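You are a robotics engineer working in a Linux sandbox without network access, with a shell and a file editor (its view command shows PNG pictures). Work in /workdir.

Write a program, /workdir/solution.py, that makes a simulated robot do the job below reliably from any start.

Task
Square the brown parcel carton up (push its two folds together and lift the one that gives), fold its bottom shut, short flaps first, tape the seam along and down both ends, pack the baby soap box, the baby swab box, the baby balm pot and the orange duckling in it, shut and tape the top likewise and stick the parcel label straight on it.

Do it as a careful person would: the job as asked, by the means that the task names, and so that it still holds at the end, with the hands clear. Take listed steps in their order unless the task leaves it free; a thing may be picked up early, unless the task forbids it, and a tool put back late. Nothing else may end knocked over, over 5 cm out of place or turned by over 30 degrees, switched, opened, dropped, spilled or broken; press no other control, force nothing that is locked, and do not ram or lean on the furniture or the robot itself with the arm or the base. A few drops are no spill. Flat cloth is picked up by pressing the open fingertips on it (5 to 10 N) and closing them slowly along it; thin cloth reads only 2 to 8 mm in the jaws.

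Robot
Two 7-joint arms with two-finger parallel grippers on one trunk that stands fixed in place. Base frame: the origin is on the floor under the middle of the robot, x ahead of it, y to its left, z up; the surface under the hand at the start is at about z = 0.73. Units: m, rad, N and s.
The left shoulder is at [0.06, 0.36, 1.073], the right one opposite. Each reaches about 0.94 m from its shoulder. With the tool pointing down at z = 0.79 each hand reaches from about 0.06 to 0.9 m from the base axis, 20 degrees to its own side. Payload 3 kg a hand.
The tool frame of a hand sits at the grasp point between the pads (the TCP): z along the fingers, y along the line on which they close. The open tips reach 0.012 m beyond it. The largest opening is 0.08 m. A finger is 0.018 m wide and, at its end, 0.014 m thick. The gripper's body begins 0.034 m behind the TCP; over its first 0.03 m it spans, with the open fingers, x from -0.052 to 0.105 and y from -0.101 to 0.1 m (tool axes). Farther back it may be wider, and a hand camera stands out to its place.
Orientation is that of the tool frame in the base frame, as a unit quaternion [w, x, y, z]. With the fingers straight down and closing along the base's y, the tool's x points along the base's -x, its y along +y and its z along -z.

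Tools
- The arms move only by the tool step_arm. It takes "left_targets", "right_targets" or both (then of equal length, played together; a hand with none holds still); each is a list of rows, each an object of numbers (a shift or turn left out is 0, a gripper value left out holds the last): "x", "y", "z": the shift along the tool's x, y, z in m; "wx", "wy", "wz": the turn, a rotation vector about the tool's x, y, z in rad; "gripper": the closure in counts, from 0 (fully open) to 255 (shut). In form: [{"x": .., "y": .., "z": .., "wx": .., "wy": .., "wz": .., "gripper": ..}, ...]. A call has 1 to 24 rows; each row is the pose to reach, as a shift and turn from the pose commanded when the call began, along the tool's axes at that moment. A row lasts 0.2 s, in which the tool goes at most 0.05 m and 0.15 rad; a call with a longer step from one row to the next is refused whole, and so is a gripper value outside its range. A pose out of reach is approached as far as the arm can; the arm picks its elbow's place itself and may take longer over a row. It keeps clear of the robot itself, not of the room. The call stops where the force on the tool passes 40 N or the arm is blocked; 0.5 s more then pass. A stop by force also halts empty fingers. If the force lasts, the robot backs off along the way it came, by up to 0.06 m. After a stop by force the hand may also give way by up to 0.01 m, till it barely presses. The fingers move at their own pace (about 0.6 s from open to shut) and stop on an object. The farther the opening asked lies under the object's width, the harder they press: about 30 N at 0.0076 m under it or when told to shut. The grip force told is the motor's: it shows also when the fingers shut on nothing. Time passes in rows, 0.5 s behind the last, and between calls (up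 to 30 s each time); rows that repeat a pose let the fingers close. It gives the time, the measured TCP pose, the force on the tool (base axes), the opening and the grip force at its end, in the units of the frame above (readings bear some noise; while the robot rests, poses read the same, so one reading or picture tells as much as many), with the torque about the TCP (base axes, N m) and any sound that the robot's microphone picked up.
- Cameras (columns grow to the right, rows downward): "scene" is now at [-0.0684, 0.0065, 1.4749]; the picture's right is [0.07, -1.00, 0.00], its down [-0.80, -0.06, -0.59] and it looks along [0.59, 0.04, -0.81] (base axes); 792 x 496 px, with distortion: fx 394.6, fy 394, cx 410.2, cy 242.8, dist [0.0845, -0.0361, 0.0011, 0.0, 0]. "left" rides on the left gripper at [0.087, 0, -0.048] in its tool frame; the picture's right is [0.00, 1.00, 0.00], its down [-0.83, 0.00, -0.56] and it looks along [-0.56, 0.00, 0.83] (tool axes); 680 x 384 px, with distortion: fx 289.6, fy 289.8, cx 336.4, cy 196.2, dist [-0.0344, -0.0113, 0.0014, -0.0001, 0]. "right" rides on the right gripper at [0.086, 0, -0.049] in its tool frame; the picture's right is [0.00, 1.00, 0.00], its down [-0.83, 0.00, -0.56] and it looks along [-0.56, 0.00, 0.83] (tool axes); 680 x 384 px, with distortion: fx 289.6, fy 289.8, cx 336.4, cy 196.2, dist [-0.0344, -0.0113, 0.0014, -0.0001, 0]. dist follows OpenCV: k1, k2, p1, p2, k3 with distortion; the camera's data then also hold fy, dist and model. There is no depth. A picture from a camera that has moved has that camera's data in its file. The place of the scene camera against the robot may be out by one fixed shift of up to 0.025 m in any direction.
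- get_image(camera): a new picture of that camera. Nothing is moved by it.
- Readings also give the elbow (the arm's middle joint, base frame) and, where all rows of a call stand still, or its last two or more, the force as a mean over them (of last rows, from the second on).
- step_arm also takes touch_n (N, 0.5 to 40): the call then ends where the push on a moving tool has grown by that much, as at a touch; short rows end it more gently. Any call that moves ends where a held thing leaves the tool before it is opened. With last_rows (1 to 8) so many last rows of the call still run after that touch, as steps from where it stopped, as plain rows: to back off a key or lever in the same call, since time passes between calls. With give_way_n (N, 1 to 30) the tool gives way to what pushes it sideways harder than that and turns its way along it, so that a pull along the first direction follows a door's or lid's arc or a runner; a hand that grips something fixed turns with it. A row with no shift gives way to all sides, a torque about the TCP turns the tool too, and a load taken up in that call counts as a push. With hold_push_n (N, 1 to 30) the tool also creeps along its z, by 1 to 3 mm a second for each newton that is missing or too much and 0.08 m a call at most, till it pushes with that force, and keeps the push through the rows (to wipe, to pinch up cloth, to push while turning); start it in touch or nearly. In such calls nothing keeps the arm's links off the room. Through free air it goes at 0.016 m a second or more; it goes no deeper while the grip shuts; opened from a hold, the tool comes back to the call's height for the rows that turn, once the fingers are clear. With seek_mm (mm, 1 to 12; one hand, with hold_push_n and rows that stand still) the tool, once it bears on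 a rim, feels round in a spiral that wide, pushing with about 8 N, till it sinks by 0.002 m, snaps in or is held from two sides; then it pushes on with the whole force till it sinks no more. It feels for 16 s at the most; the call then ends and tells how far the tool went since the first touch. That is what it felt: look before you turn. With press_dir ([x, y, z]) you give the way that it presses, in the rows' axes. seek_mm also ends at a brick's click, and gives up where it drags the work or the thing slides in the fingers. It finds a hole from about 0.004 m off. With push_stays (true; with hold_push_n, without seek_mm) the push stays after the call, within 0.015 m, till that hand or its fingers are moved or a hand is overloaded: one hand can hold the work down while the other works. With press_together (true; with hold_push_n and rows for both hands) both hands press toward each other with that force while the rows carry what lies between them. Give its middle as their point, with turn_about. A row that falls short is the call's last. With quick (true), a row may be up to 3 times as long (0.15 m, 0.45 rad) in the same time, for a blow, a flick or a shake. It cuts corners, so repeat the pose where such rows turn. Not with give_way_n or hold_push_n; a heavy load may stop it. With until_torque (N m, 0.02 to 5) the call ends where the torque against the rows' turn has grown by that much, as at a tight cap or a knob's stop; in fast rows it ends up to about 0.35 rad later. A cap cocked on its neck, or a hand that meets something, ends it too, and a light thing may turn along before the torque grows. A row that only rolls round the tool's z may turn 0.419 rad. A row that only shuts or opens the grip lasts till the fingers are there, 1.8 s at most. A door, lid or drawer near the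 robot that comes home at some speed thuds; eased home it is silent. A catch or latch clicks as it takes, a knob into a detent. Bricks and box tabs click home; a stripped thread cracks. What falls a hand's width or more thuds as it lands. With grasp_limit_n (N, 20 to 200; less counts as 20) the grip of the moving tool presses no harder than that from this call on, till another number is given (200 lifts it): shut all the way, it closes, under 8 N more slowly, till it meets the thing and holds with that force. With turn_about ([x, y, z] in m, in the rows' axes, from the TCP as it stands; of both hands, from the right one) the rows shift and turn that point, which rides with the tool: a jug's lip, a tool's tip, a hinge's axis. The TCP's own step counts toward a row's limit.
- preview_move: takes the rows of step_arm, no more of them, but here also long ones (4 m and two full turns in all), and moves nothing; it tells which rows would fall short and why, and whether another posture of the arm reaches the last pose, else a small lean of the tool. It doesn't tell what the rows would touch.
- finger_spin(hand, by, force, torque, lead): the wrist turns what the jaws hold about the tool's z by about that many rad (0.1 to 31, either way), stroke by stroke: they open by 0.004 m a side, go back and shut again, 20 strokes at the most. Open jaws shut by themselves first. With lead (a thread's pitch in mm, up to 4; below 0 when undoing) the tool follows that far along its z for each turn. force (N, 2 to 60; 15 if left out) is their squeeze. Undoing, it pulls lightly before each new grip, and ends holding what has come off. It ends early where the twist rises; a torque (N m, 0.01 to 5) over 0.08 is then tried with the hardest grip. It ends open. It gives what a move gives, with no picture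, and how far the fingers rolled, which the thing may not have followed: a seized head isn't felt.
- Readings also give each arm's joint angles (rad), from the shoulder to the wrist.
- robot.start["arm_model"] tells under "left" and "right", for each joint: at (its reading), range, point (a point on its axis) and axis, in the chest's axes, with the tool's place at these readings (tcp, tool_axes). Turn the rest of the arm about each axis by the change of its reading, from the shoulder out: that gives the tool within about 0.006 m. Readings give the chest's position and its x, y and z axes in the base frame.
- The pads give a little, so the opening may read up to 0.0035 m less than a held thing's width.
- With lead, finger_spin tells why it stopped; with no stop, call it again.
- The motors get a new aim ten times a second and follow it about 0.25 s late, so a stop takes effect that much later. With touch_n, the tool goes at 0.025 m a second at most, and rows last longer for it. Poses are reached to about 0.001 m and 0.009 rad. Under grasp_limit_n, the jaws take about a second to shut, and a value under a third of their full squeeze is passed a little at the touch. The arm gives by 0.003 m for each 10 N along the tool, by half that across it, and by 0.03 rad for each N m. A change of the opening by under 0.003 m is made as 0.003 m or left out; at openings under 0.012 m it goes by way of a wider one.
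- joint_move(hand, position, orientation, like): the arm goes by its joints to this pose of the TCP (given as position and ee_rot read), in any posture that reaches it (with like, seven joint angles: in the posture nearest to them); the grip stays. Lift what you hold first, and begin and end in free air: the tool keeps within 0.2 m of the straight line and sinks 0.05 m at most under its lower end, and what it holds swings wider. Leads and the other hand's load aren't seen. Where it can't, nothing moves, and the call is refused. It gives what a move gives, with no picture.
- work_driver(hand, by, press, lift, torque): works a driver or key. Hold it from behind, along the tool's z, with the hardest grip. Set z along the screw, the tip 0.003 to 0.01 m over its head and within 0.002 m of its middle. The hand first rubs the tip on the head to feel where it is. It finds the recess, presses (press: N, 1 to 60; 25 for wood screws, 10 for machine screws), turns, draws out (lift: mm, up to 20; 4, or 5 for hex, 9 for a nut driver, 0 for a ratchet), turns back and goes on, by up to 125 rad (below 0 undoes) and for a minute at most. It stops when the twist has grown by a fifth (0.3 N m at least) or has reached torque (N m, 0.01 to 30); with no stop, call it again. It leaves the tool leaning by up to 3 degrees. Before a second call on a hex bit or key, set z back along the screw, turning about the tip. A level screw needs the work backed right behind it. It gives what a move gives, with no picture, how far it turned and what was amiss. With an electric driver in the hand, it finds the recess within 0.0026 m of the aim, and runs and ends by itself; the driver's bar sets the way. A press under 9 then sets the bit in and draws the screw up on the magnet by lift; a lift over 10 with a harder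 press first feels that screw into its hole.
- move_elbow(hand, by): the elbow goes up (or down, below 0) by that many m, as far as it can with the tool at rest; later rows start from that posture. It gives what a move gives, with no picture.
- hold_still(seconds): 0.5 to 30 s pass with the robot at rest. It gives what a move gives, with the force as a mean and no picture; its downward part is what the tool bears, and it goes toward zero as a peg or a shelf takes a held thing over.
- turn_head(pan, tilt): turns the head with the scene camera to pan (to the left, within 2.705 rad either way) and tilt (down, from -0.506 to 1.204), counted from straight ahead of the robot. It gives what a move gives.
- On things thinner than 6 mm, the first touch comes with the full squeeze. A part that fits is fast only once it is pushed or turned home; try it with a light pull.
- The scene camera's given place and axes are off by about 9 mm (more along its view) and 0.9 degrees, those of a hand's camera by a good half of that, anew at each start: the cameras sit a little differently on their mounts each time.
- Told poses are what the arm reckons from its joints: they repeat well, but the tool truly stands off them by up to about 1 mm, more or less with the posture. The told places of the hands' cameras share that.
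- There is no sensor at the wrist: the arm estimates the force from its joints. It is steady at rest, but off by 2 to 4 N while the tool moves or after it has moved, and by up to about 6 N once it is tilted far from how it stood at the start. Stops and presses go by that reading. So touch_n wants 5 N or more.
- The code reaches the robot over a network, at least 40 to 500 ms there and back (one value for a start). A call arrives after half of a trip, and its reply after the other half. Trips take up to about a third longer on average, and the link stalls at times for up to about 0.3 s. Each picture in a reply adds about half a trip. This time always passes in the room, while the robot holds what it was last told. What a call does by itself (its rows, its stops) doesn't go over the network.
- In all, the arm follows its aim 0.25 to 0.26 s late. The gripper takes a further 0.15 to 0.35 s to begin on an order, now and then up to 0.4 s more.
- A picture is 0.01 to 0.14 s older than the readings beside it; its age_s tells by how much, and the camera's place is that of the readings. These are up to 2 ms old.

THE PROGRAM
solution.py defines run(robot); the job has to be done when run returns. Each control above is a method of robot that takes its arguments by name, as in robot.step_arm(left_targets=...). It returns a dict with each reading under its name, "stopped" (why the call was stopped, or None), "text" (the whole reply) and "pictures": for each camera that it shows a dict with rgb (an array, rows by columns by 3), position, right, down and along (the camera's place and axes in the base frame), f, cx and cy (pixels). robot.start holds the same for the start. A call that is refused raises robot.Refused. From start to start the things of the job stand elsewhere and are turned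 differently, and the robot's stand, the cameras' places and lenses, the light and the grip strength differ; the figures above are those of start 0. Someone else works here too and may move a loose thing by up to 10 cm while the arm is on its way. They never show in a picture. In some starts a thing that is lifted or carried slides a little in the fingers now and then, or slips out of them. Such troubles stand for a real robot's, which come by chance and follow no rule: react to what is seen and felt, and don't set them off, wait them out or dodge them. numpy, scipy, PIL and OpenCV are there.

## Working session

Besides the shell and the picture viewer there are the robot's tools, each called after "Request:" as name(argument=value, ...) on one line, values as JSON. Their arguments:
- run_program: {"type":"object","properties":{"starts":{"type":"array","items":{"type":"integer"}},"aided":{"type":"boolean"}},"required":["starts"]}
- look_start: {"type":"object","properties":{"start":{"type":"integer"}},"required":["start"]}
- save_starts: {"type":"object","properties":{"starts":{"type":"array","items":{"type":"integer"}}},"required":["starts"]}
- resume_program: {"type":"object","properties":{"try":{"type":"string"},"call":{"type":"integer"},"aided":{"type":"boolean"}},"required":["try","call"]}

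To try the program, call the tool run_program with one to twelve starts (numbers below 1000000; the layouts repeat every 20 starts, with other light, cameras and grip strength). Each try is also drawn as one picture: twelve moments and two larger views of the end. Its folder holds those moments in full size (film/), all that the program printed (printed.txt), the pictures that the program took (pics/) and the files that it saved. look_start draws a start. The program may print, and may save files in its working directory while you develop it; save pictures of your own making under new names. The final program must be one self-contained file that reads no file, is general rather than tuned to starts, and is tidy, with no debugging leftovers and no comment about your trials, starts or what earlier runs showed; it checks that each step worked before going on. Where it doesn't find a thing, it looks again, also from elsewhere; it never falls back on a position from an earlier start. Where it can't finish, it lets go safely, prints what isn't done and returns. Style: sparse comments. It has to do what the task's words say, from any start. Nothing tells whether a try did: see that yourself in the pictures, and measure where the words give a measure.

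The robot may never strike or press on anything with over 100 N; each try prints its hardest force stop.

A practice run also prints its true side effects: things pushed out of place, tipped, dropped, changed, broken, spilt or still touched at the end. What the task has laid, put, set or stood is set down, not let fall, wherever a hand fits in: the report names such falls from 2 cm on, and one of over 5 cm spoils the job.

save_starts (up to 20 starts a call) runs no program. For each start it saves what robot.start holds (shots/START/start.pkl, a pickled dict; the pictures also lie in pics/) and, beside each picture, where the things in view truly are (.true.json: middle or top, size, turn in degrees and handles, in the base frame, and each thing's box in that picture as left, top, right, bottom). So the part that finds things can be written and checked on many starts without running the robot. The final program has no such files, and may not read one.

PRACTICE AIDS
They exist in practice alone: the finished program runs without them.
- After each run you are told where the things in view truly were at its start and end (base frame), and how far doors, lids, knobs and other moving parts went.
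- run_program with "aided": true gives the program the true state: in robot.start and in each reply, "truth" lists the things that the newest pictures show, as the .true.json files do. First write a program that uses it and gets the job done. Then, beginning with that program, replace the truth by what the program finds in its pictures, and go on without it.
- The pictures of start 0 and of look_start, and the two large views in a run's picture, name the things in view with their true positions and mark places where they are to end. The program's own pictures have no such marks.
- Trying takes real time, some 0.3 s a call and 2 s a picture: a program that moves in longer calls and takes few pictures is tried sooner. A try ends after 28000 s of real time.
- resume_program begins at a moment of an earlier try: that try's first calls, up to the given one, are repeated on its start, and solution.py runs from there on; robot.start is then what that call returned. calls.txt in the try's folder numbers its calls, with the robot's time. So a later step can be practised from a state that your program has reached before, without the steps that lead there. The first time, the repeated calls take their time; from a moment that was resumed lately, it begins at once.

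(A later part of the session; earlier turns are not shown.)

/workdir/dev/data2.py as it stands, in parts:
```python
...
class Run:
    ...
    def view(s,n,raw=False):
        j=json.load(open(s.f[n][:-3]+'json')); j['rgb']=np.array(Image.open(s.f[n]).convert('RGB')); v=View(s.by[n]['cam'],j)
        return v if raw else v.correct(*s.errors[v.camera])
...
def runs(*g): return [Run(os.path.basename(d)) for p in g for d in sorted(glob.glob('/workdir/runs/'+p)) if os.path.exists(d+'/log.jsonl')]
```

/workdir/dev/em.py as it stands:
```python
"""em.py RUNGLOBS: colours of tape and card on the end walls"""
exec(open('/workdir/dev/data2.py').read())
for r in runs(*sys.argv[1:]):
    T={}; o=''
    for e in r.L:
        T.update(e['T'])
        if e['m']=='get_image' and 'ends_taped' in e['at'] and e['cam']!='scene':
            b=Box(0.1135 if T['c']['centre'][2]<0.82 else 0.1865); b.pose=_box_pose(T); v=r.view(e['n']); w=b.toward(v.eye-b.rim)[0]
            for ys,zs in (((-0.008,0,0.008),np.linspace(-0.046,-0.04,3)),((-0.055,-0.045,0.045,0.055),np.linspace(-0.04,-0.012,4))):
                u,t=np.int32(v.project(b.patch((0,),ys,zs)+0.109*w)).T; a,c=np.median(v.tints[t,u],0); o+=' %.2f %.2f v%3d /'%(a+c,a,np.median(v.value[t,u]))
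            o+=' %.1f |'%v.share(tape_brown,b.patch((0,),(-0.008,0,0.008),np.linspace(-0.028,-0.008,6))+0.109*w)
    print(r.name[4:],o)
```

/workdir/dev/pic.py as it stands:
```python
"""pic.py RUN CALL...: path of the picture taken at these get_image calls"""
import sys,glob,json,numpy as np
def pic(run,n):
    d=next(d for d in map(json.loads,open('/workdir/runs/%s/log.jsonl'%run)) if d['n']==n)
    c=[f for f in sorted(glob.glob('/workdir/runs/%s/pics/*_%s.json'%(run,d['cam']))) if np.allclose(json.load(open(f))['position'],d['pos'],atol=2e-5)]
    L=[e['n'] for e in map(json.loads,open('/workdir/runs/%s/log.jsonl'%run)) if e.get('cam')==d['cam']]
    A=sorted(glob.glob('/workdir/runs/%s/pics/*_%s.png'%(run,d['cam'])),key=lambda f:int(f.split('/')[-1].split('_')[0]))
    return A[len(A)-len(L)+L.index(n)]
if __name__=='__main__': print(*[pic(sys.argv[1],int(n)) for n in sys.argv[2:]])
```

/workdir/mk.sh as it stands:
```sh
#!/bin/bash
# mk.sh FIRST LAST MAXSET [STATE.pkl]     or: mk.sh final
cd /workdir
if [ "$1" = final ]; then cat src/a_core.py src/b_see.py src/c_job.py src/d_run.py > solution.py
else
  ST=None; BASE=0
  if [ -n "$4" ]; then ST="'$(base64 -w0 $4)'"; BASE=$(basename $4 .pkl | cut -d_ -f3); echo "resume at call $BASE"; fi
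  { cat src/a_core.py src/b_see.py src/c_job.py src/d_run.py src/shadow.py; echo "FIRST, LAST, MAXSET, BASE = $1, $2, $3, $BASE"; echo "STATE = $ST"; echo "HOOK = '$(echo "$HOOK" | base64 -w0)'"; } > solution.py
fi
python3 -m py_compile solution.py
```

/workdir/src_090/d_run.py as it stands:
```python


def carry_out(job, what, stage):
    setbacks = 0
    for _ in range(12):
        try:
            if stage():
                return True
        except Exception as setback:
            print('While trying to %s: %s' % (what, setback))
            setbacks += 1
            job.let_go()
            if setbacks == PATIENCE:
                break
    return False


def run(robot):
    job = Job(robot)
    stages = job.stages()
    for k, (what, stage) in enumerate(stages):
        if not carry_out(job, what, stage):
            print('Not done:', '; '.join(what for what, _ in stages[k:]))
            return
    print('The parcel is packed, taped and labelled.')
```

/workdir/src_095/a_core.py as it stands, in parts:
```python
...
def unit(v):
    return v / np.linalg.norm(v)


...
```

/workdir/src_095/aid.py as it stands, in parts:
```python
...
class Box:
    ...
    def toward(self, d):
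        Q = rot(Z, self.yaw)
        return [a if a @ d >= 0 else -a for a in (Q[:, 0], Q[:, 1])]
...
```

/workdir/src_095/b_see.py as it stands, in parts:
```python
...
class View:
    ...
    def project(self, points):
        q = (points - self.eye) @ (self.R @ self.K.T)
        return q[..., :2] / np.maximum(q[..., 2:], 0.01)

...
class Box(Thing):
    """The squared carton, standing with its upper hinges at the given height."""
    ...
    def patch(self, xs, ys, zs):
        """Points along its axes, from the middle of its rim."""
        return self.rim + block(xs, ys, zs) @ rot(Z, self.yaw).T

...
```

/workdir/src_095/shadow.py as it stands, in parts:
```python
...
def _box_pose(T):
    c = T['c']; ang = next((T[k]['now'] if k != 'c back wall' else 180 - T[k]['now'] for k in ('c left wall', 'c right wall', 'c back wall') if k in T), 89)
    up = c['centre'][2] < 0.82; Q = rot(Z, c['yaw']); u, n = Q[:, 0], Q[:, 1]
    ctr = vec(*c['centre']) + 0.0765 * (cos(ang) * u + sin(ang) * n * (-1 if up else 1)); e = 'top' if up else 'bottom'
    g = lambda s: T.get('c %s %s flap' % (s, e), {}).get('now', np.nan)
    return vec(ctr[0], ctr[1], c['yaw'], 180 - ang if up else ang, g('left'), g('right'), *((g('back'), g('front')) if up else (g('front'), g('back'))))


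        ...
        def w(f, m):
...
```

```bash
cd /workdir && sed -n 380,710p src/c_job.py; cat src/d_run.py
```

```text
        spot = self.pack_spot()
        if max(box.longs) > -25 and abs(wrap(box.yaw, 0, 180)) < 45:
            self.spread(box, ends=False)
        elif abs(wrap(box.yaw + 90, 0, 180)) > 6 or np.linalg.norm(box.place - spot) > 0.02:
            self.lead(box, spot)
        elif max(box.shorts) > -25:
            self.spread(box, ends=True)
        else:
            return True

    def spread(self, box, ends):
        half, hinge = (0.1065, box.rim - 0.004 * Z) if ends else (0.0765, box.rim)

        def push(angle, up=0.0, inward=0.0):
            poses = {}
            for h, s in SIDE.items():
                n = s * box.toward(Y)[0 if ends else 1]
                R = frame(-n * sin(30) - Z * cos(30), n)
                off = 0.002 + inward
                touch = hinge + n * (half + 0.058 * sin(angle) - off * cos(angle))
                poses[h] = by_tips(touch + Z * (0.058 * cos(angle) + off * sin(angle) + up) - 0.009 * R[:, 0], R)
            return poses

        self.travel(push(0, 0.05, 0.016), grip=SHUT)
        self.eyes.confirm(box, *CAMERAS)
        self.move(together(push(0, 0, 0.016), push(10, 0, 0.006), *[push(a) for a in (25, 40, 55, 70, 82)]), speed=0.05)
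        self.arms.wait(2)
        self.move(together(push(55), push(35, 0, 0.005), push(20, 0.08)), speed=0.1)
        (box.shorts if ends else box.longs)[:] = -42

    # Turning the carton

    def lead(self, box, spot):
        """Lead the open carton by a short flap till it lies across the robot."""
        yaw0 = wrap(box.yaw, -45, 180)
        bend = box.bend(rot(Z, yaw0) @ X)

        def pinch(f, back=0.0):
            Q = rot(Z, yaw0 + (-90 - yaw0) * f)
            flap = Q @ rot(Y, -bend)
            hinge = box.rim + (spot - box.place) * f + Q @ vec(0.1065, 0, -0.004)
            return hinge + (0.056 + back) * flap @ Z, flap @ down(90)

        self.travel({'right': pinch(0, 0.04)}, grip=110)
        self.eyes.confirm(box, 'right', 'scene')
        self.move({'right': pinch(0)}, speed=0.08)
        self.arms.grip('right', SHUT)
        self.check_pinch('right')
        self.move({'right': [pinch(f, 0.001) for f in np.linspace(0, 1, 10)]}, speed=0.05, spin=20)
        self.arms.grip('right', 110)
        self.move({'right': pinch(1, 0.08)})
        box.pose[:3] = *spot[:2], box.yaw - 90 - yaw0

    def bring(self, box, yaw, spot, squeeze):
        """True if the shut carton stands there; else slide it there between the hands, held by its long walls."""
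        way = spot - box.place
        along, across = (way @ axis for axis in box.toward(way))
        if abs(wrap(box.yaw - yaw, 0, 180)) < 4 and max(along, across) < 0.012:
            return True

        def hands(x, y, axis, gap=-squeeze, lift=0.0):
            return clamp(vec(x, y, box.rim[2] - 0.022 + lift), axis, 0.0785 + gap, 72)

        # The fingers slip along the walls, so it is pushed across itself only: once before the turn and once after.
        first, last = wrap(box.yaw + 90, 130, 180), wrap(yaw + 90, 130, 180)
        slant = first if abs(first - last) > 25 or along < 0.008 else last + 40
        before, after = rot(Z, slant) @ X, rot(Z, last) @ X
        aside = np.cross(way, after)[2] / sin(last - slant) if abs(slant - last) > 25 else 0
        middle = box.place + np.clip(aside, -0.07, 0.07) * before
        end = middle + (spot - middle) @ after * after
        stops = np.array([(*p[:2], axis) for p, axis in ((box.place, first), (box.place, slant), (middle, slant),
                                                         (middle, last), (end, last))])
        self.travel(hands(*stops[0], 0.025, 0.04), height=box.rim[2] + 0.08, grip=OPEN)
        self.eyes.confirm(box, *CAMERAS)
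        self.move(hands(*stops[0], 0.012), speed=0.1)
        with self.arms.clamping():
            self.move(hands(*stops[0]), speed=0.025)
            self.move(together(*[hands(*stop) for a, b in zip(stops, stops[1:])
                                 for stop in np.linspace(a, b, 2 + int(abs(b[2] - a[2]) / 7))[1:]]), speed=0.05, spin=18)
        self.move(together(hands(*stops[-1], 0.02), hands(*stops[-1], 0.03, 0.08)), speed=0.1)
        box.pose[:3] = *end[:2], box.yaw + last - first

    def turn_over(self):
        box = self.find(self.carton)
        if box is self.upright:
            if box.shows(tape_brown, box.seam(self.inverted.height - box.height)) < 0.7:
                return True
            self.carton = self.inverted
            raise Setback('the taped side is still up')
        if self.bring(box, 0, self.flip_spot, 0.004):
            self.flip(box)

    def flip(self, box):
        """Clamp the long walls and roll the carton over onto its taped bottom."""
        start, axis = box.place + (TABLE + 0.102) * Z, wrap(box.yaw + 90, 90, 180)
        air, end = self.flip_spot + (TABLE + 0.19) * Z, self.flip_spot + (TABLE + 0.0875) * Z
        squeeze = 0.0785 - 0.0065
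        above = clamp(box.place + 1.06 * Z, axis, 0.14, 12)
        self.arms.rise(SIDE, 1.06)
        self.arms.fly('left', above['left'], (0.3, 0.2, 0.2, 2.4, 2.1, 1.3, -2.9))
        self.arms.fly('right', above['right'], (-0.3, 0.1, 0, 2.5, 1.2, 1.6, -2.9))
        self.move(clamp(start + 0.08 * Z, axis, 0.11, 12), grip=OPEN)
        self.eyes.confirm(box, *CAMERAS)
        self.move(clamp(start, axis, 0.092, 12))
        with self.arms.clamping(lowest=end[2]):
            self.move(clamp(start, axis, squeeze, 12), speed=0.015)
            self.move(together(clamp(start + 0.03 * Z, axis, squeeze, 12), clamp(air, 90, squeeze, 12)), speed=0.07)
            self.move(together(*[clamp(air, 90, squeeze, 12 - 24 * a / 180, a) for a in range(15, 181, 15)]), spin=28)
            self.move(clamp(end + 0.015 * Z, 90, squeeze, -12, 180), speed=0.08)
            self.move(clamp(end, 90, squeeze, -12, 180), speed=0.015)
        self.move(together(clamp(end + 0.002 * Z, 90, 0.1, -12, 180), clamp(end + 0.12 * Z, 90, 0.13, -12, 180),
                           clamp(end + 0.28 * Z, 90, 0.2, -12, 180)), speed=0.12)
        self.carton, self.upright.pose = self.upright, vec(*self.flip_spot[:2], 0, 90, 0, 0, 0, 0)
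        self.arms.rest()

    # Tape

    def seal(self):
        box = self.find(self.carton)
        if min(box.longs) > 62 and box.shows(tape_brown, box.seam()) > 0.7 and self.ends_taped(box):
            return True
        if self.bring(box, azimuth('right', self.tape_spot) + 5, self.tape_spot, 0.002):
            self.take_gun()
            self.tape(box)
            self.put_gun(self.gun_park)

    def ends_taped(self, box):
        leg = box.patch((0,), (-0.008, 0, 0.008), np.linspace(-0.035, -0.012, 6))
        ends = (0.109 * box.toward(way)[0] for way in (-X, X))
        return all(self.eyes.look('right', box.rim + end, bearing(-end) - 35, 0.14, 0.22).share(tape_brown, leg + end) > 0.6
                   for end in ends)

    def tape(self, box):
        """Up the far end, along the seam and down the near end, the left hand holding the flaps."""
        u = box.toward(X)[0]
        n, top, slide = np.cross(Z, u), box.rim + 0.002 * Z, 0.0

        def hold(z):
            return by_tips(top - 0.085 * u + z * Z, rot(u, -4) @ down(bearing(u)))

        def side_hold(z):
            return by_tips(top + 0.062 * n + (z + 0.005) * Z, frame(-n * sin(30) - Z * cos(30), n))

        def gun(x, z, lean, aside=0.0):
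            handle = Z * cos(lean) - u * sin(lean)
            return gun_grasp(top + x * u + z * Z - aside * n + slide * handle, np.column_stack([-handle, np.cross(n, handle), -n]))

        def roll(*stops, speed=0.02, spin=17):
            self.move({'right': [gun(*stop) for stop in stops]}, speed, spin)

        self.travel({'left': hold(0.07)}, grip=50)
        self.eyes.confirm(box, 'left', 'scene')
        self.move({'left': hold(-0.008)}, speed=0.04)
        roll((0.05, 0.02, 0, 0.25), (0.15, 0.02, -5, 0.1), (0.14, -0.02, -10), speed=0.15, spin=28)
        roll((0.13, -0.048, -18), speed=0.08, spin=35)
        free, width = self.arms.force('right'), self.arms.opening('right')
        roll((0.108, -0.048, -18), speed=0.025)
        # In a weak grip the gun gives instead of the arm, and it presses only while it is pushed ever farther in.
        more = np.interp((self.arms.pose('right')[0] - self.arms.aim['right'][0]) @ u, (0.002, 0.007), (0.008, 0.001))
        roll((0.108 - more, -0.008, -18), (0.111, 0.003, -15), speed=0.025, spin=25)
        for slide in (0, 0.008, 0.016, 0.024):
            roll((0.112, 0.014, -10), (0.106, 0.019, 2), (0.098, 0.015, 12), (0.085, 0.013, 14), speed=0.025, spin=25)
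            print('   pried %.1f more %.1f' % (1e3 * (self.arms.opening('right') - width), 1e3 * more))
            if self.arms.opening('right') < width + 0.0006:
                break
        else:
            raise Setback('the roller is caught at the edge')
        self.move({'left': hold(0.02)}, speed=0.04)
        self.move({'left': [shifted(hold(0.07), 0.1 * n), side_hold(0.06), side_hold(0.008)]}, grip=OPEN)
        self.move({'left': side_hold(-0.008)}, speed=0.025)
        for x in (0.05, 0, -0.05, -0.1):
            top += np.clip(0.00035 * (self.arms.force('right')[2] - free[2] - 8), -0.003, 0.003) * Z
            roll((x, 0.012, 15), speed=0.03)
        roll((-0.108, 0.011, 18), (-0.114, 0.010, 20), (-0.120, 0.008, 25), (-0.131, 0.001, 35), (-0.132, -0.018, 55))
        roll((-0.122, -0.018, 55), (-0.119, -0.028, 55), (more / 2 - 0.118, -0.054, 55))
        roll((-0.13, -0.054, 55), (-0.145, -0.05, 45), (-0.155, -0.04, 30), (-0.16, 0, 15), (-0.17, 0.04, 10))
        self.move({'left': side_hold(0.02)}, speed=0.03)
        self.move({'left': shifted(side_hold(0.15), 0.15 * n)})
        roll((-0.05, 0.06, 10, 0.25), speed=0.15, spin=35)
        box.pose[4:] = 90

    # Packing

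    def around(self, gift, place, yaw, but=None):
        """What stands in the way at this gift's turn, with the open carton there; the gift or another one left out."""
        waiting = [other for other in self.gifts[self.gifts.index(gift):] if other is not (but or gift)]
        return self.obstacles(waiting) + open_carton(place, yaw)

    def pack_spot(self):
        """Where the open carton leaves the most room to take the gifts."""
        ways = {gift: grasps(gift) for gift in self.gifts}
        spots = [p for p in block(np.arange(max(0.41, self.edge + 0.09), 0.53, 0.02), np.arange(-0.16, -0.3, -0.02), (0,))
                 if np.hypot(p[0] - 0.06, p[1] - 0.36) < 0.725 and np.hypot(p[0] - 0.06, p[1] + 0.36) > 0.39]
        return max(spots, key=lambda p: sum(best_grasp(ways[g], self.around(g, p, 90))[0] for g in self.gifts)
                   + 0.3 * min(0, clearance(p + block((-0.08, 0, 0.08), (0.11,), (0,)), [self.board]) - 0.01)
                   - 0.01 * np.linalg.norm(p - self.spot))

    def inside(self, gift):
        box = self.upright
        view = self.eyes.look('left', box.place + (TABLE + 0.04) * Z, -45, 0.0, 0.32)
        room = view.silhouette(placed(box.pose, [block((-0.1, 0.1), (-0.07, 0.07), (0.03, 0.1))]))[0]
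        size = view.silhouette(gift.model(box.pose[:3]))[0].sum()
        return np.sum(view.evidence(gift.colour)[room > 0] > 0) > 0.25 * size

    def pack(self, k):
        gift = self.gifts[k]
        if gift.lifted and self.inside(gift):
            return True
        box = self.find(self.upright)
        gift = self.gifts[k] = self.find(gift, gift.toppled()) if gift.lifted else self.find(gift)
        for other in self.gifts[k + 1:]:
            pose, share = other.match(gift.views, 0.12)
            other.pose = pose if share > FOUND else other.pose
        room, grasp, width = best_grasp(grasps(gift), self.around(gift, box.place, box.yaw))
        if room < 0.002 and self.make_room(gift, box, room):
            return False
        self.take(gift, grasp, width)
        gift.lifted = True
        n = box.toward(X)[1] * gift.side
        base = TABLE + (0.004, 0.008)[k % 2] + (self.gifts[k - 2].height if k > 1 else 0)
        place = box.place + (gift.across - gift.inset) * n + (base + gift.level) * Z, down(bearing(-n), gift.tilt)
        inner = shifted(place, -0.008 * n)
        self.arms.carry('left', at_height(inner, 0.97), 0.98, speed=0.15)
        self.eyes.confirm(box, 'left', 'scene')
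        self.move({'left': [at_height(inner, 0.87), shifted(place, 0.035 * Z)]}, speed=0.05)
        self.release(place)
        self.move({'left': [at_height(inner, 0.87), at_height(inner, 0.97)]}, speed=0.08)

    def make_room(self, gift, box, room):
        """Shift the gift or another one, so that the fingers fit round it. False if nothing helps."""
        plans = []
        for one in self.gifts[self.gifts.index(gift):]:
            pose, ways = one.pose, grasps(one, to_pack=False)
            columns = self.around(gift, box.place, box.yaw, but=one)
            for far, angle in itertools.product((0.015, 0.03, 0.06, 0.1), range(0, 360, 30)):
                shift = far * rot(Z, angle) @ X
                one.pose = pose + shift
                base = one.place + block(*np.outer((one.length, one.width), np.linspace(-1, 1, 7)), (0,)) @ rot(Z, one.yaw).T
                on_board = clearance(one.place[None], [self.board]) < -0.018
                on_table = clearance(base, [self.board]) > 0.015 and base[:, 0].min() > self.edge + 0.02
                if clearance(base, columns) > 0.003 and (on_board or on_table and one is gift):
                    free, *grasp = best_grasp(ways, columns, shift)
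                    gain = best_grasp(grasps(gift), self.around(gift, box.place, box.yaw))[0]
                    plans.append((min(free, gain) - 0.02 * far, one, shift, *grasp))
            one.pose = pose
        gain, one, shift, grasp, width = max(plans, key=lambda plan: plan[0], default=[room] * 5)
        if gain > room + 0.002:
            self.take(one, grasp, width)
            self.set_down(shifted(self.taken_from, shift), 0.05)
            one.pose = one.pose + shift
            return True

    def take(self, gift, grasp, width):
        self.travel({'left': shifted(grasp, 0.045 * Z)}, height=1.0, grip=counts(width + 0.012))
        before = gift.place
        pose, share = gift.match([self.eyes.snap('left')], 0.04)
        gift.pose = pose if share > FOUND else gift.pose
        if share < FOUND or np.linalg.norm(gift.place - before) > 0.006:
            raise Setback('the %s has been moved' % gift.name)
        grasp = shifted(grasp, gift.place - before)
        self.move({'left': shifted(grasp, 0.04 * Z)}, speed=0.03)
        if self.move({'left': grasp}, speed=0.025, touch_n=10):
            gift.blocked.append(grasp)
            raise Setback('the hand met something at the ' + gift.name)
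        if self.arms.grip('left', SHUT, limit=20) < width - 0.014:
            raise Setback('the %s is not in the hand' % gift.name)
        self.taken_from = grasp

    def set_down(self, pose, lift=0.22):
        self.arms.carry('left', shifted(pose, 0.025 * Z), pose[0][2] + lift, speed=0.08)
        self.release(pose)

    def release(self, pose):
        self.move({'left': shifted(pose, 0.0015 * Z)}, speed=0.02, touch_n=12)
        self.arms.grip('left', counts(self.arms.opening('left') + 0.012))
        self.taken_from = None
        self.move({'left': shifted(pose, 0.04 * Z)}, speed=0.05)

    # The label

    def stick(self):
        box = self.find(self.upright)
        u, n = box.toward(X)[0], box.toward(Y)[1]
        middle = box.rim + 0.002 * Z + 0.03 * n
        pose, share = search(lying_label(box.height + 0.002), (*middle[:2], box.yaw), self.label.spread, box.views, white,
                             0.01, 0.07, ())
        if share > FOUND:
            if abs(pose[2] - box.yaw) > 10:
                raise Setback('the label lies askew')
            return True
        if self.bring(box, -15, vec(self.flip_spot[0], max(self.spot[1], self.gun_home[1] + 0.25), 0), 0.004):
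            self.lay_label(middle, u)

    def lay_label(self, middle, u):
        """Peel the label off the feeder, lay its far end on, press that down, let go and dab the rest on."""
        label = self.find(self.label)
        ahead = rot(Z, label.yaw) @ X

        def pinch(point, way, pitch):
            return point, frame(way * cos(pitch) - Z * sin(pitch), np.cross(Z, way)) @ rot(Y, 30)

        def lay(x, z, pitch=57):
            return pinch(middle + x * u + z * Z, u, pitch)

        def press(x, z, across=0.0):
            return by_tips(middle + x * u + across * np.cross(Z, u) + (z + 0.0015) * Z, down(bearing(u) + 180, -12))

        grasp = pinch(label.place - 0.049 * ahead + (TABLE + 0.079) * Z, ahead, 45)
        self.arms.rise(['left'], 1.0)
        self.arms.fly('left', at_height(shifted(grasp, -0.045 * ahead), 1.0), (1.2, 0.2, -0.9, 2.3, -1.5, 0.6, 0.3))
        self.move({'left': shifted(grasp, -0.045 * ahead)}, grip=150)
        self.eyes.confirm(label, 'left', 'scene')
        self.move({'left': grasp}, speed=0.05)
        for rise, value in ((0.005, 200), (0.012, 225), (0.017, SHUT)):
            with suppress(Slip):
                self.move({'left': shifted(grasp, rise * (Z + 0.4 * ahead))}, speed=0.01)
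            self.arms.grip('left', value)
        self.move({'left': shifted(grasp, 0.085 * (Z - ahead))}, speed=0.03)
        self.arms.carry('left', lay(-0.005, 0.11, 45), 1.0)
        self.eyes.confirm(self.upright, 'left', 'scene')
        self.move({'left': [lay(-0.005, 0.08, 45), lay(-0.012, 0.07, 45), lay(-0.025, 0.05, 48), lay(-0.035, 0.035, 52),
                            lay(-0.042, 0.022)]}, speed=0.025)
        self.travel({'right': press(0.1, 0.06, -0.22)}, height=0.98, grip=counts(0.03))
        self.move({'right': press(0.075, 0.04)}, speed=0.1)
        self.move({'right': [press(0.045, 0.01), press(0.045, -0.003)]}, speed=0.04)
        self.arms.grip('left', 200)
        self.move({'left': [lay(-0.055, 0.024), lay(-0.09, 0.04), lay(-0.11, 0.07)]}, speed=0.02)
        self.move({'left': shifted(lay(-0.11, 0.07), 0.25 * Y)})
        self.arms.rest('left')
        self.move({'right': [press(x, z) for x in np.linspace(0.045, -0.075, 8) for z in (0.006, -0.003, 0.006)]}, speed=0.03)
        self.arms.rest('right')


def carry_out(job, what, stage):
    setbacks = 0
    for _ in range(16):
        try:
            if stage():
                return True
        except Exception as setback:
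            print('While trying to %s: %s' % (what, setback))
            setbacks += 1
            job.let_go()
            if setbacks == PATIENCE:
                break
    return False


def run(robot):
    job = Job(robot)
    stages = job.stages()
    for k, (what, stage) in enumerate(stages):
        if not carry_out(job, what, stage):
            print('Not done:', '; '.join(what for what, _ in stages[k:]))
            return
    print('The parcel is packed, taped and labelled.')
```

```bash
cd /workdir && ./mk.sh final && python3 dev/ez.py 095_start102 | tail -3; python3 dev/em.py 095_start102 2>&1 | head -20; cat dev/ez.py
```

```text
start102  0.92 0.35 v127 / 0.47 0.19 v117 / 1.0 | 1.37 0.46 v 91 / 0.61 0.25 v 83 / 1.0 | 0.53 0.25 v144 / 0.46 0.18 v117 / 0.0 | 0.53 0.25 v142 / 0.46 0.18 v115 / 0.0 | 0.53 0.25 v148 / 0.45 0.18 v120 / 0.0 | 0.52 0.25 v159 / 0.45 0.18 v129 / 0.0 | 0.53 0.25 v130 / 0.46 0.18 v105 / 0.1 | 0.53 0.25 v147 / 0.45 0.18 v121 / 0.0 | 0.55 0.25 v144 / 0.46 0.18 v119 / 0.0 | 0.54 0.25 v140 / 0.45 0.18 v115 / 0.0 | 0.55 0.26 v128 / 0.47 0.19 v105 / 0.0 | 0.54 0.26 v136 / 0.46 0.18 v111 / 0.2 | 0.55 0.25 v147 / 0.45 0.18 v120 / 0.2 | 0.57 0.27 v138 / 0.46 0.18 v113 / 0.2 | 0.55 0.26 v149 / 0.45 0.18 v121 / 0.0 | 0.56 0.26 v151 / 0.45 0.18 v125 / 0.1 |
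"""ez.py RUN...: zoomed pictures of the tape's ends"""
import sys,json,glob,cv2,numpy as np
sys.path.insert(0,'/workdir/dev')
from pic import pic
o=[]
for run in [d.split('/')[-1] for p in sys.argv[1:] for d in sorted(glob.glob('/workdir/runs/'+p))]:
    L=[json.loads(l) for l in open('/workdir/runs/%s/log.jsonl'%run)]; T={}
    for d in L:
        T.update(d['T'])
        if d['m']=='get_image' and 'ends_taped' in d['at']:
            f=pic(run,d['n']); J=json.load(open(f[:-3]+'json')); c=T['c']; y=np.radians(c['yaw']); u=np.array([np.cos(y),np.sin(y),0]); n=np.array([-u[1],u[0],0]); up=c['centre'][2]<0.82
            m=np.array(c['centre'])+0.0765*n*(-1 if up else 1)+[0,0,0.03]; e=np.array(J['position']); m=m+0.108*u*np.sign((e-m)@u)
            q=np.array([J['right'],J['down'],J['along']])@(m-e); px=np.array([J['cx'],J['cy']])+J['f']*q[:2]/q[2]; h=int(0.085*J['f']/q[2])
            im=cv2.getRectSubPix(cv2.imread(f),(2*h,2*h),tuple(map(float,px))); im=cv2.resize(im,(200,200),interpolation=cv2.INTER_CUBIC); im=np.uint8(255*(im/255.)**0.65)
            cv2.putText(im,'%s %d'%(run[9:],d['n']),(4,14),0,.5,(0,255,255),1); o.append(im)
C=min(8,len(o)); o+=[o[0]*0]*(-len(o)%C)
cv2.imwrite('/tmp/ez.png',np.vstack([np.hstack(o[i:i+C]) for i in range(0,len(o),C)]))
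```

Request:
run_program(starts=[123])

```text
start 123: the program ran to its end; ended at 1409 s after 718 calls; force stops 0; side effects: none; picture: runs/096_start123/film.png
truly, at the start (base frame, m): brown parcel carton middle [0.449, -0.151, 0.732], turned 6.0 degrees; baby soap box middle [0.328, 0.264, 0.754], turned 49.0 degrees; brown parcel carton inside top [0.454, -0.201, 0.808], turned 6.0 degrees; baby swab box middle [0.462, 0.3, 0.759], turned 59.0 degrees; baby balm pot middle [0.4, 0.213, 0.758], turned -35.0 degrees; orange duckling middle [0.39, 0.351, 0.761], turned -105.0 degrees; parcel label middle [0.613, 0.196, 0.805], turned -104.0 degrees; brown parcel carton back bottom flap middle [0.608, -0.23, 0.741], turned to 0.0 degrees (shut 90.0, open 0.0); parcel leaflet middle [0.829, -0.249, 0.863], turned -98.0 degrees; label feeder middle [0.639, 0.19, 0.767], turned -104.0 degrees; brown parcel carton back wall middle [0.599, -0.137, 0.741], turned to 178.0 degrees (shut 90.0, open 0.0); brown parcel carton front bottom flap middle [0.459, -0.245, 0.732], turned to 0.0 degrees (shut 90.0, open 0.0); brown parcel carton left bottom flap middle [0.428, -0.244, 0.738], turned to 0.0 degrees (shut 90.0, open 0.0); brown parcel carton back top flap middle [0.589, -0.043, 0.741], turned to 0.0 degrees (shut 90.0, open 0.0); brown parcel carton right top flap middle [0.62, -0.044, 0.734], turned to -0.0 degrees (shut 90.0, open 0.0); brown parcel carton left wall middle [0.419, -0.154, 0.738], turned to 2.0 degrees (shut 90.0, open 0.0)
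truly, at the end (base frame, m): brown parcel carton middle [0.448, -0.232, 0.787], turned 165.0 degrees; parcel label middle [0.471, -0.129, 0.845], turned -105.0 degrees; blue tape gun middle [0.418, -0.46, 0.759], turned -7.0 degrees; gift board middle [0.395, 0.284, 0.734], turned -35.0 degrees
truly, parts that move: brown parcel carton back bottom flap turns from 90 (shut) to 0 (open) degrees: 0 at the start, -24.3 to 90.3 on the way, 90 at the end; brown parcel carton back wall turns from 90 (shut) to 0 (open) degrees: 178 at the start, 45 to 178 on the way, 90.5 at the end; brown parcel carton front bottom flap turns from 90 (shut) to 0 (open) degrees: 0 at the start, -0.8 to 90.3 on the way, 90 at the end; brown parcel carton left bottom flap turns from 90 (shut) to 0 (open) degrees: 0 at the start, 0 to 113.4 on the way, 89.7 at the end; brown parcel carton back top flap turns from 90 (shut) to 0 (open) degrees: 0 at the start, -80.1 to 90.3 on the way, 90.2 at the end; brown parcel carton right top flap turns from 90 (shut) to 0 (open) degrees: -0 at the start, -80.9 to 112.5 on the way, 89.9 at the end; brown parcel carton left wall turns from 90 (shut) to 0 (open) degrees: 2 at the start, 2 to 135 on the way, 89.5 at the end; brown parcel carton left top flap turns from 90 (shut) to 0 (open) degrees: 0 at the start, -80.2 to 111.4 on the way, 89.9 at the end
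   pried 0.0 more 8.0
   pried 0.0 more 8.0
The parcel is packed, taped and labelled.
```

View /tmp/ez.png

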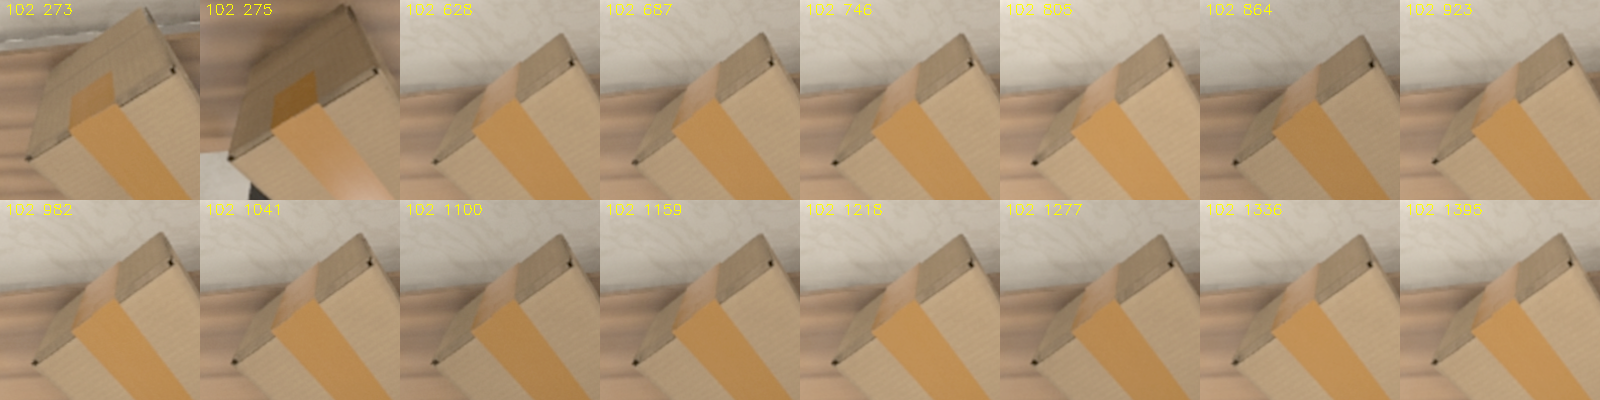

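```bash
cd /workdir && cat dev/tp.py; cat dev/pic.py; sed -n 1,127p src/shadow.py
```

```text
"""tp.py RUNGLOB: the taping passes in the carton's true frame"""
import sys,glob,json
src=open('/workdir/src/a_core.py').read(); exec(src)
sh=open('/workdir/src/shadow.py').read(); exec(sh[sh.index('def _box_pose'):sh.index('def _true_pose')])
N=int(sys.argv[1])
for d in [d for p in sys.argv[2:] for d in sorted(glob.glob('/workdir/runs/'+p))]:
    L=[json.loads(l) for l in open(d+'/log.jsonl')]; T={}; k=0; o=[]
    for e in L:
        T.update(e['T']); fn=e['at'].split('>')[-1]
        if not fn.startswith(('tape:','roll:')) or e['m']!='step_arm':
            if fn.startswith('put_gun') and o: print(d.split('/')[-1][4:],*o,sep=' | '); o=[];k=0
            continue
        k+=1
        b=_box_pose(T); u=rot(Z,b[2])@X; u*=np.sign(u[0]); n=np.cross(Z,u); top=vec(b[0],b[1],TABLE+(0.1135 if T['c']['centre'][2]<0.82 else 0.1865)+0.002)
        p,q,_,op,F=e['tool']['right']; R=Rotation.from_quat(q[1:]+q[:1]).as_matrix()@down(0,-18).T; r=vec(*p)-R@vec(-0.181,0.033,0)
        if k==1: b0=top
        if np.linalg.norm(r-top)<0.17 and len(o)<N:
            if not o: F0=vec(*F)
            o.append('%d r %.1f %.1f %.1f F %.0f %.0f c %.1f%s'%(e['n'],(r-top)@u*1e3,(r-top)@n*1e3,(r-top)[2]*1e3,(F-F0)@u,(F-F0)[2],(top-b0)@u*1e3,'' if 'c' in e['T'] else '?'))
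"""pic.py RUN CALL...: path of the picture taken at these get_image calls"""
import sys,glob,json,numpy as np
def pic(run,n):
    d=next(d for d in map(json.loads,open('/workdir/runs/%s/log.jsonl'%run)) if d['n']==n)
    c=[f for f in sorted(glob.glob('/workdir/runs/%s/pics/*_%s.json'%(run,d['cam']))) if np.allclose(json.load(open(f))['position'],d['pos'],atol=2e-5)]
    L=[e['n'] for e in map(json.loads,open('/workdir/runs/%s/log.jsonl'%run)) if e.get('cam')==d['cam']]
    A=sorted(glob.glob('/workdir/runs/%s/pics/*_%s.png'%(run,d['cam'])),key=lambda f:int(f.split('/')[-1].split('_')[0]))
    return A[len(A)-len(L)+L.index(n)]
if __name__=='__main__': print(*[pic(sys.argv[1],int(n)) for n in sys.argv[2:]])


# ---------------- development shim ----------------
import json, pickle, base64, traceback, sys, inspect
np.set_printoptions(precision=3, suppress=True, linewidth=200)
_run = run


def _truth(r):
    return {t['name'].replace('brown parcel carton', 'c'): {k: v for k, v in t.items() if k in ('centre', 'yaw', 'tilt', 'now', 'top')} for t in r.get('truth', []) or []}


def _box_pose(T):
    c = T['c']; ang = next((T[k]['now'] if k != 'c back wall' else 180 - T[k]['now'] for k in ('c left wall', 'c right wall', 'c back wall') if k in T), 89)
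    up = c['centre'][2] < 0.82; Q = rot(Z, c['yaw']); u, n = Q[:, 0], Q[:, 1]
    ctr = vec(*c['centre']) + 0.0765 * (cos(ang) * u + sin(ang) * n * (-1 if up else 1)); e = 'top' if up else 'bottom'
    g = lambda s: T.get('c %s %s flap' % (s, e), {}).get('now', np.nan)
    return vec(ctr[0], ctr[1], c['yaw'], 180 - ang if up else ang, g('left'), g('right'), *((g('back'), g('front')) if up else (g('front'), g('back'))))


def _true_pose(thing, T):
    try:
        if isinstance(thing, Box):
            t = _box_pose(T)
            return t if abs(wrap(t[2] - thing.yaw)) < 90 else vec(*t[:2], t[2] + 180, *t[[3, 5, 4, 7, 6]])
        if isinstance(thing, Flat):
            c = T['c']; return vec(*(vec(*c['centre']) - 0.105 * rot(Z, c['yaw']) @ X)[:2], c['yaw'], T['c left wall']['now'] if 'c left wall' in T else 180 - T['c back wall']['now'])
        if thing.name == 'tape gun':
            t = T['blue tape gun']; return vec(*(vec(*t['centre']) + rot(Z, t['yaw']) @ vec(0.141, -0.05, 0))[:2], t['yaw'])
        t = T[thing.name]
        if thing.name == 'parcel label': return vec(*t['centre'][:2], t['yaw'] + 90)
        return vec(*t['centre'][:2], t['yaw'] if 'pot' not in thing.name else thing.yaw)
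    except KeyError:
        return None


def _err(thing, T):
    t = _true_pose(thing, T); s = '%s %.3f %.3f %s' % (thing.name.split()[-2 if 'box' in thing.name else -1], *thing.pose[:2], ' '.join('%.0f' % a for a in thing.pose[2:3 if isinstance(thing, Gift) else None]))
    if t is None: return s
    e = thing.pose - t; e[:2] *= 1e3; e[2] = wrap(e[2], 0, 180)
    tilt = T.get(thing.name, T.get('c', {}) if thing.name == 'carton' else {}).get('tilt', 0)
    return s + ' err ' + ' '.join('%.0f' % a for a in e) + (' tilt %d' % tilt if tilt not in (0, 90) else '')


def run(robot):
    S = dict(n=BASE, T={}, tag='', fresh={})
    if 'left_position' not in robot.start: robot.start = robot.hold_still(seconds=0.5); S['n'] += 1
    log = open('log.jsonl', 'a'); full = open('full.txt', 'a')

    def say(*a, loud=False):
        print(*a, file=full, flush=True)
        if loud: print(*a)

    def where():
        fs = [f for f in traceback.extract_stack() if f.name in dir(Job) or f.name in dir(Eyes)]
        return '>'.join('%s:%d' % (f.name, f.lineno) for f in fs[-3:])

    for m in ('step_arm', 'joint_move', 'hold_still', 'get_image', 'turn_head', 'move_elbow'):
        def w(f, m):
            def g(**k):
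                S['n'] += 1
                r = f(**k); T = _truth(r); S['T'].update(T); S['fresh'].update(T)
                d = dict(n=S['n'], m=m, at=where(), T=T, t=r.get('time_s'), stopped=r.get('stopped'),
                         text=[l for l in r.get('text', '').split('\n') if l.startswith('heard') or 'leant' in l or 'reach' in l])
                if m == 'get_image':
                    p = r['pictures'][k['camera']]; d.update(cam=k['camera'], pos=[float(x) for x in p['position']], tag=S['tag'])
                    r0 = job.arms.now
                else: r0 = r
                d['tool'] = {h: [r0[h + '_position'], r0[h + '_ee_rot'], r0[h + '_joint angles'], r0[h + '_opening'], r0[h + '_wrist_force']] for h in SIDE}
                print(json.dumps(d), file=log, flush=True)
                if any('thud' in l or 'leant' in l for l in d['text']): say('  !', S['n'], d['at'], d['text'], loud=True)
                return r
            return g
        setattr(robot, m, w(getattr(robot, m), m))

    things = lambda: dict(flat=job.flat, inverted=job.inverted, upright=job.upright, gun=job.gun, label=job.label, **{g.name: g for g in job.gifts})

    def state():
        return dict(poses={k: t.pose.copy() for k, t in things().items()}, carton=next(k for k, t in things().items() if t is job.carton), errors=job.eyes.errors,
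                    attrs={k: v for k, v in job.__dict__.items() if isinstance(v, (np.ndarray, float, bool, int, set, dict)) or k == 'board'})

    find, confirm = Eyes.find, Eyes.confirm

    def find2(self, *forms):
        n = S['n']; S['fresh'] = {}; S['tag'] = [next((k for k, t in things().items() if t is forms[0]), '?'), forms[0].pose.tolist()]
        t = find(self, *forms)
        if S['n'] > n: say('  %d find %s share %.2f' % (S['n'], _err(t, S['fresh']), fit(t.model, t.pose, t.spread * 0.01, t.views, t.colour, 0.003)[1]))
        return t

    def confirm2(self, thing, *cameras):
        S['fresh'] = {}; S['tag'] = [next(k for k, t in things().items() if t is thing), thing.pose.tolist()]
        try: return confirm(self, thing, *cameras)
        finally: say('  %d confirm %s' % (S['n'], _err(thing, S['fresh'])))

    Eyes.find, Eyes.confirm = find2, confirm2
    job = Job(robot)
    if STATE:
        st = pickle.loads(base64.b64decode(STATE))
        for k, t in things().items(): t.pose = st['poses'][k]
        job.carton = things()[st['carton']]; job.eyes.errors = st['errors']; job.__dict__.update(st['attrs'])
        job.board = (*job.board, 0)[:6]
        for g in job.gifts: g.pose, g.board = g.pose[:3], job.board
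    exec(base64.b64decode(HOOK).decode(), dict(globals(), job=job))
    let_go = job.let_go; setbacks = [0]

    def let_go2():
        say('    at', S['n'], ' '.join('%s:%d' % (f.name, f.lineno) for f in traceback.extract_tb(sys.exc_info()[2])[1:]), loud=True)
        setbacks[0] += 1
        if setbacks[0] > MAXSET: job.eyes.snap('scene'); job.eyes.snap('left'); job.eyes.snap('right'); raise KeyboardInterrupt
        let_go()
    job.let_go = let_go2
    stages = job.stages()
    try:
        for k, (what, stage) in list(enumerate(stages))[FIRST:LAST + 1]:
            def step():
                pickle.dump(state(), open('state_%d_%d.pkl' % (k, S['n']), 'wb'))
                say('== %d %s call %d t=%.0f' % (k, what, S['n'], job.arms.now['time_s']))
                return stage()
            if not carry_out(job, what, step):
                print('Not done:', what, 'call', S['n']); return
            if k == 0:
                for t in things().values():
                    if not isinstance(t, Box): say('  survey', _err(t, S['T']))
                say('  plan', {k: np.round(getattr(job, k), 3).tolist() for k in 'edge spot tape_spot flip_spot gun_home gun_park'.split()})
        print('done', LAST, 'call', S['n'], 't=%.0f' % job.arms.now['time_s'])
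    except KeyboardInterrupt:
        pass
```

```bash
cd /workdir && cat dev/em.py; cat dev/data2.py
```

```text
"""em.py RUNGLOBS: colours of tape and card on the end walls"""
exec(open('/workdir/dev/data2.py').read())
for r in runs(*sys.argv[1:]):
    T={}; o=''
    for e in r.L:
        T.update(e['T'])
        if e['m']=='get_image' and 'ends_taped' in e['at'] and e['cam']!='scene':
            b=Box(0.1135 if T['c']['centre'][2]<0.82 else 0.1865); b.pose=_box_pose(T); v=r.view(e['n']); w=b.toward(v.eye-b.rim)[0]
            for ys,zs in (((-0.008,0,0.008),np.linspace(-0.046,-0.04,3)),((-0.055,-0.045,0.045,0.055),np.linspace(-0.04,-0.012,4))):
                u,t=np.int32(v.project(b.patch((0,),ys,zs)+0.109*w)).T; a,c=np.median(v.tints[t,u],0); o+=' %.2f %.2f v%3d /'%(a+c,a,np.median(v.value[t,u]))
            o+=' %.1f |'%v.share(tape_brown,b.patch((0,),(-0.008,0,0.008),np.linspace(-0.028,-0.008,6))+0.109*w)
    print(r.name[4:],o)
import json,glob,pickle,os,sys,numpy as np
from PIL import Image
for f in ('a_core','b_see','c_job'): exec(compile(open('/workdir/src/%s.py'%f).read(),f,'exec'))
_s=open('/workdir/src/shadow.py').read(); exec(_s[_s.index('def _box_pose'):_s.index('def run(robot)')])
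np.set_printoptions(precision=3,suppress=True,linewidth=200)
class Run:
    def __init__(s,name):
        s.d='/workdir/runs/'+name; s.name=name; s.L=[json.loads(l) for l in open(s.d+'/log.jsonl')]
        st=sorted(glob.glob(s.d+'/state_*.pkl'),key=lambda f:int(f[:-4].split('_')[-1]))[-1]; s.state=pickle.load(open(st,'rb')); s.errors=s.state['errors']; s.f={}
        for c in CAMERAS:
            N=[e['n'] for e in s.L if e.get('cam')==c]; A=sorted(glob.glob(s.d+'/pics/*_%s.png'%c),key=lambda f:int(f.split('/')[-1].split('_')[0]))
            s.f.update(zip(N,A[len(A)-len(N):]))
        s.by={e['n']:e for e in s.L}
    def view(s,n,raw=False):
        j=json.load(open(s.f[n][:-3]+'json')); j['rgb']=np.array(Image.open(s.f[n]).convert('RGB')); v=View(s.by[n]['cam'],j)
        return v if raw else v.correct(*s.errors[v.camera])
    def finds(s,fn='find'):
        """(key, guess, calls, truth) of each find or confirm"""
        cur=None; T={}
        for e in s.L:
            T=dict(T,**e['T'])
            inside=(fn+':') in e['at'] and (fn!='find' or 'look' in e['at'])
            if e['m']=='get_image' and inside:
                if cur and cur[0:2]==tuple(e['tag']) and e['n']-cur[2][-1]<=5: cur[2].append(e['n']); cur[3].update(e['T'])
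                else:
                    if cur: yield cur
                    cur=(*e['tag'],[e['n']],dict(e['T']))
        if cur: yield cur
def things():
    class R:
        start={h+k:v for h in SIDE for k,v in (('_position',[0,0,0]),('_ee_rot',[1,0,0,0]))}
    j=Job(R); return dict(flat=j.flat,inverted=j.inverted,upright=j.upright,gun=j.gun,label=j.label,**{g.name:g for g in j.gifts})
def runs(*g): return [Run(os.path.basename(d)) for p in g for d in sorted(glob.glob('/workdir/runs/'+p)) if os.path.exists(d+'/log.jsonl')]
```

```bash
cd /workdir && cat > dev/em2.py <<'E'
"""em2.py RUNGLOBS: warmth of the strip over the card beside it, by height"""
exec(open('/workdir/dev/data2.py').read())
for r in runs(*sys.argv[1:]):
    T={}; k=0
    for e in r.L:
        T.update(e['T'])
        if e['m']=='get_image' and 'ends_taped' in e['at'] and e['cam']!='scene' and k<5:
            k+=1
            b=Box(0.1135 if T['c']['centre'][2]<0.82 else 0.1865); b.pose=_box_pose(T); v=r.view(e['n']); w=b.toward(v.eye-b.rim)[0]
            zs=np.linspace(-0.06,-0.006,10)
            def warm(ys):
                u,t=np.int32(v.project(b.patch((0,),ys,zs)+0.109*w)).T; return v.tints[t,u].sum(1).reshape(len(ys),-1)
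            d=np.median(warm((-0.008,0,0.008)),0)-np.median(warm((-0.055,-0.045,0.045,0.055)),0)
            ray=unit(v.eye-b.rim-0.109*w+0.025*Z)
            print(r.name[4:],e['n'],'far ' if w[0]>0 else 'near','cos %.2f'%(ray@w),' '.join('%5.2f'%x for x in d))
E
python3 dev/em2.py '095_*' '094_*' '090_start81' '090_start88'
```

```text
start100 250 near cos 0.38  0.05  0.29  0.78  0.87  0.88  0.89  0.87  0.90  0.90  0.90
start100 252 far  cos 0.38  0.03  0.32  0.65  0.70  0.66  0.68  0.68  0.72  0.71  0.75
start100 603 near cos 0.19  0.58  0.60  0.63  0.63  0.64  0.63  0.65  0.65  0.69  0.72
start100 607 far  cos 0.38  0.74  0.74  0.72  0.74  0.75  0.77  0.79  0.81  0.82  0.81
start102 273 near cos 0.39  0.04  0.27  0.43  0.45  0.45  0.46  0.50  0.52  0.50  0.51
start102 275 far  cos 0.39  0.10  0.37  0.72  0.78  0.77  0.76  0.79  0.83  0.80  0.79
start102 628 near cos 0.21  0.02  0.05  0.05  0.07  0.07  0.08  0.11  0.12  0.15  0.19
start102 687 near cos 0.21  0.01  0.04  0.07  0.07  0.07  0.09  0.10  0.13  0.17  0.19
start102 746 near cos 0.21  0.02  0.03  0.08  0.08  0.07  0.08  0.10  0.12  0.15  0.18
start103 268 near cos 0.41  0.01  0.27  0.70  0.84  0.83  0.84  0.83  0.87  0.86  0.85
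start103 270 far  cos 0.41  0.05  0.31  0.70  0.73  0.73  0.76  0.82  0.79  0.77  0.78
start103 640 near cos 0.25  0.64  0.66  0.68  0.68  0.70  0.71  0.69  0.71  0.74  0.74
start103 644 far  cos 0.40  0.73  0.71  0.74  0.76  0.76  0.77  0.79  0.77  0.80  0.82
start105 268 near cos 0.40  0.07  0.32  0.84  0.88  0.84  0.83  0.90  0.90  0.88  0.91
start105 270 far  cos 0.40  0.22  0.59  0.65  0.72  0.70  0.72  0.78  0.77  0.74  0.76
start105 621 near cos 0.24  0.63  0.66  0.63  0.68  0.68  0.65  0.67  0.67  0.67  0.73
start105 625 far  cos 0.41  0.72  0.76  0.77  0.72  0.79  0.84  0.88  0.84  0.83  0.94
start107 292 near cos 0.40  0.08  0.32  0.85  0.96  0.93  0.89  0.89  0.94  0.96  0.92
start107 294 far  cos 0.40  0.11  0.52  0.77  0.75  0.78  0.76  0.83  0.77  0.84  0.87
start107 674 near cos 0.23  0.69  0.69  0.71  0.73  0.72  0.72  0.74  0.76  0.78  0.82
start107 678 far  cos 0.40  0.93  0.87  0.81  0.83  0.81  0.80  0.86  0.89  0.86  0.97
start112 250 near cos 0.40  0.05  0.24  0.74  0.82  0.82  0.82  0.83  0.86  0.88  0.86
start112 252 far  cos 0.41  0.17  0.50  0.77  0.67  0.69  0.72  0.77  0.75  0.76  0.80
start112 619 near cos 0.22  0.64  0.65  0.66  0.68  0.67  0.73  0.70  0.72  0.71  0.74
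start112 623 far  cos 0.40  0.81  0.84  0.77  0.84  0.81  0.79  0.80  0.84  0.83  0.87
start114 250 near cos 0.38  0.03  0.30  0.61  0.68  0.68  0.70  0.71  0.71  0.74  0.72
start114 252 far  cos 0.38  0.01  0.29  0.73  0.68  0.66  0.68  0.74  0.76  0.75  0.77
start117 250 near cos 0.38  0.04  0.21  0.58  0.63  0.64  0.64  0.66  0.68  0.68  0.68
start117 252 far  cos 0.38  0.20  0.59  0.70  0.68  0.70  0.72  0.76  0.76  0.76  0.74
start117 603 near cos 0.20  0.62  0.64  0.66  0.67  0.69  0.67  0.68  0.73  0.75  0.77
start117 607 far  cos 0.38  0.73  0.72  0.72  0.74  0.76  0.77  0.79  0.78  0.81  0.83
start119 250 near cos 0.37  0.02  0.23  0.68  0.82  0.81  0.82  0.83  0.84  0.84  0.86
start119 252 far  cos 0.38  0.07  0.41  0.72  0.73  0.73  0.71  0.76  0.75  0.73  0.75
start119 585 near cos 0.18  0.62  0.63  0.64  0.64  0.65  0.66  0.68  0.66  0.66  0.69
start119 589 far  cos 0.38  0.69  0.70  0.71  0.72  0.72  0.74  0.73  0.78  0.75  0.78
start81 273 near cos 0.42  0.01  0.01  0.01  0.02 -0.00  0.02  0.01  0.01 -0.01 -0.01
start81 330 near cos 0.42  0.11  0.66  0.83  0.86  0.88  0.86  0.87  0.88  0.89  0.91
start81 332 far  cos 0.42  0.15  0.47  0.66  0.70  0.70  0.72  0.77  0.75  0.77  0.81
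start81 265 far  cos 0.42  0.17  0.73  0.84  0.72  0.17  0.00 -0.00  0.00 -0.00  0.03
start81 601 far  cos 0.42  0.78  0.73  0.72  0.58  0.08 -0.01  0.00  0.01 -0.02  0.17
start88 246 far  cos 0.39  0.08  0.43  0.80  0.86  0.88  0.90  0.90  0.90  0.91  0.92
start88 596 far  cos 0.40  0.73  0.70  0.75  0.77  0.75  0.81  0.78  0.80  0.80  0.93
```

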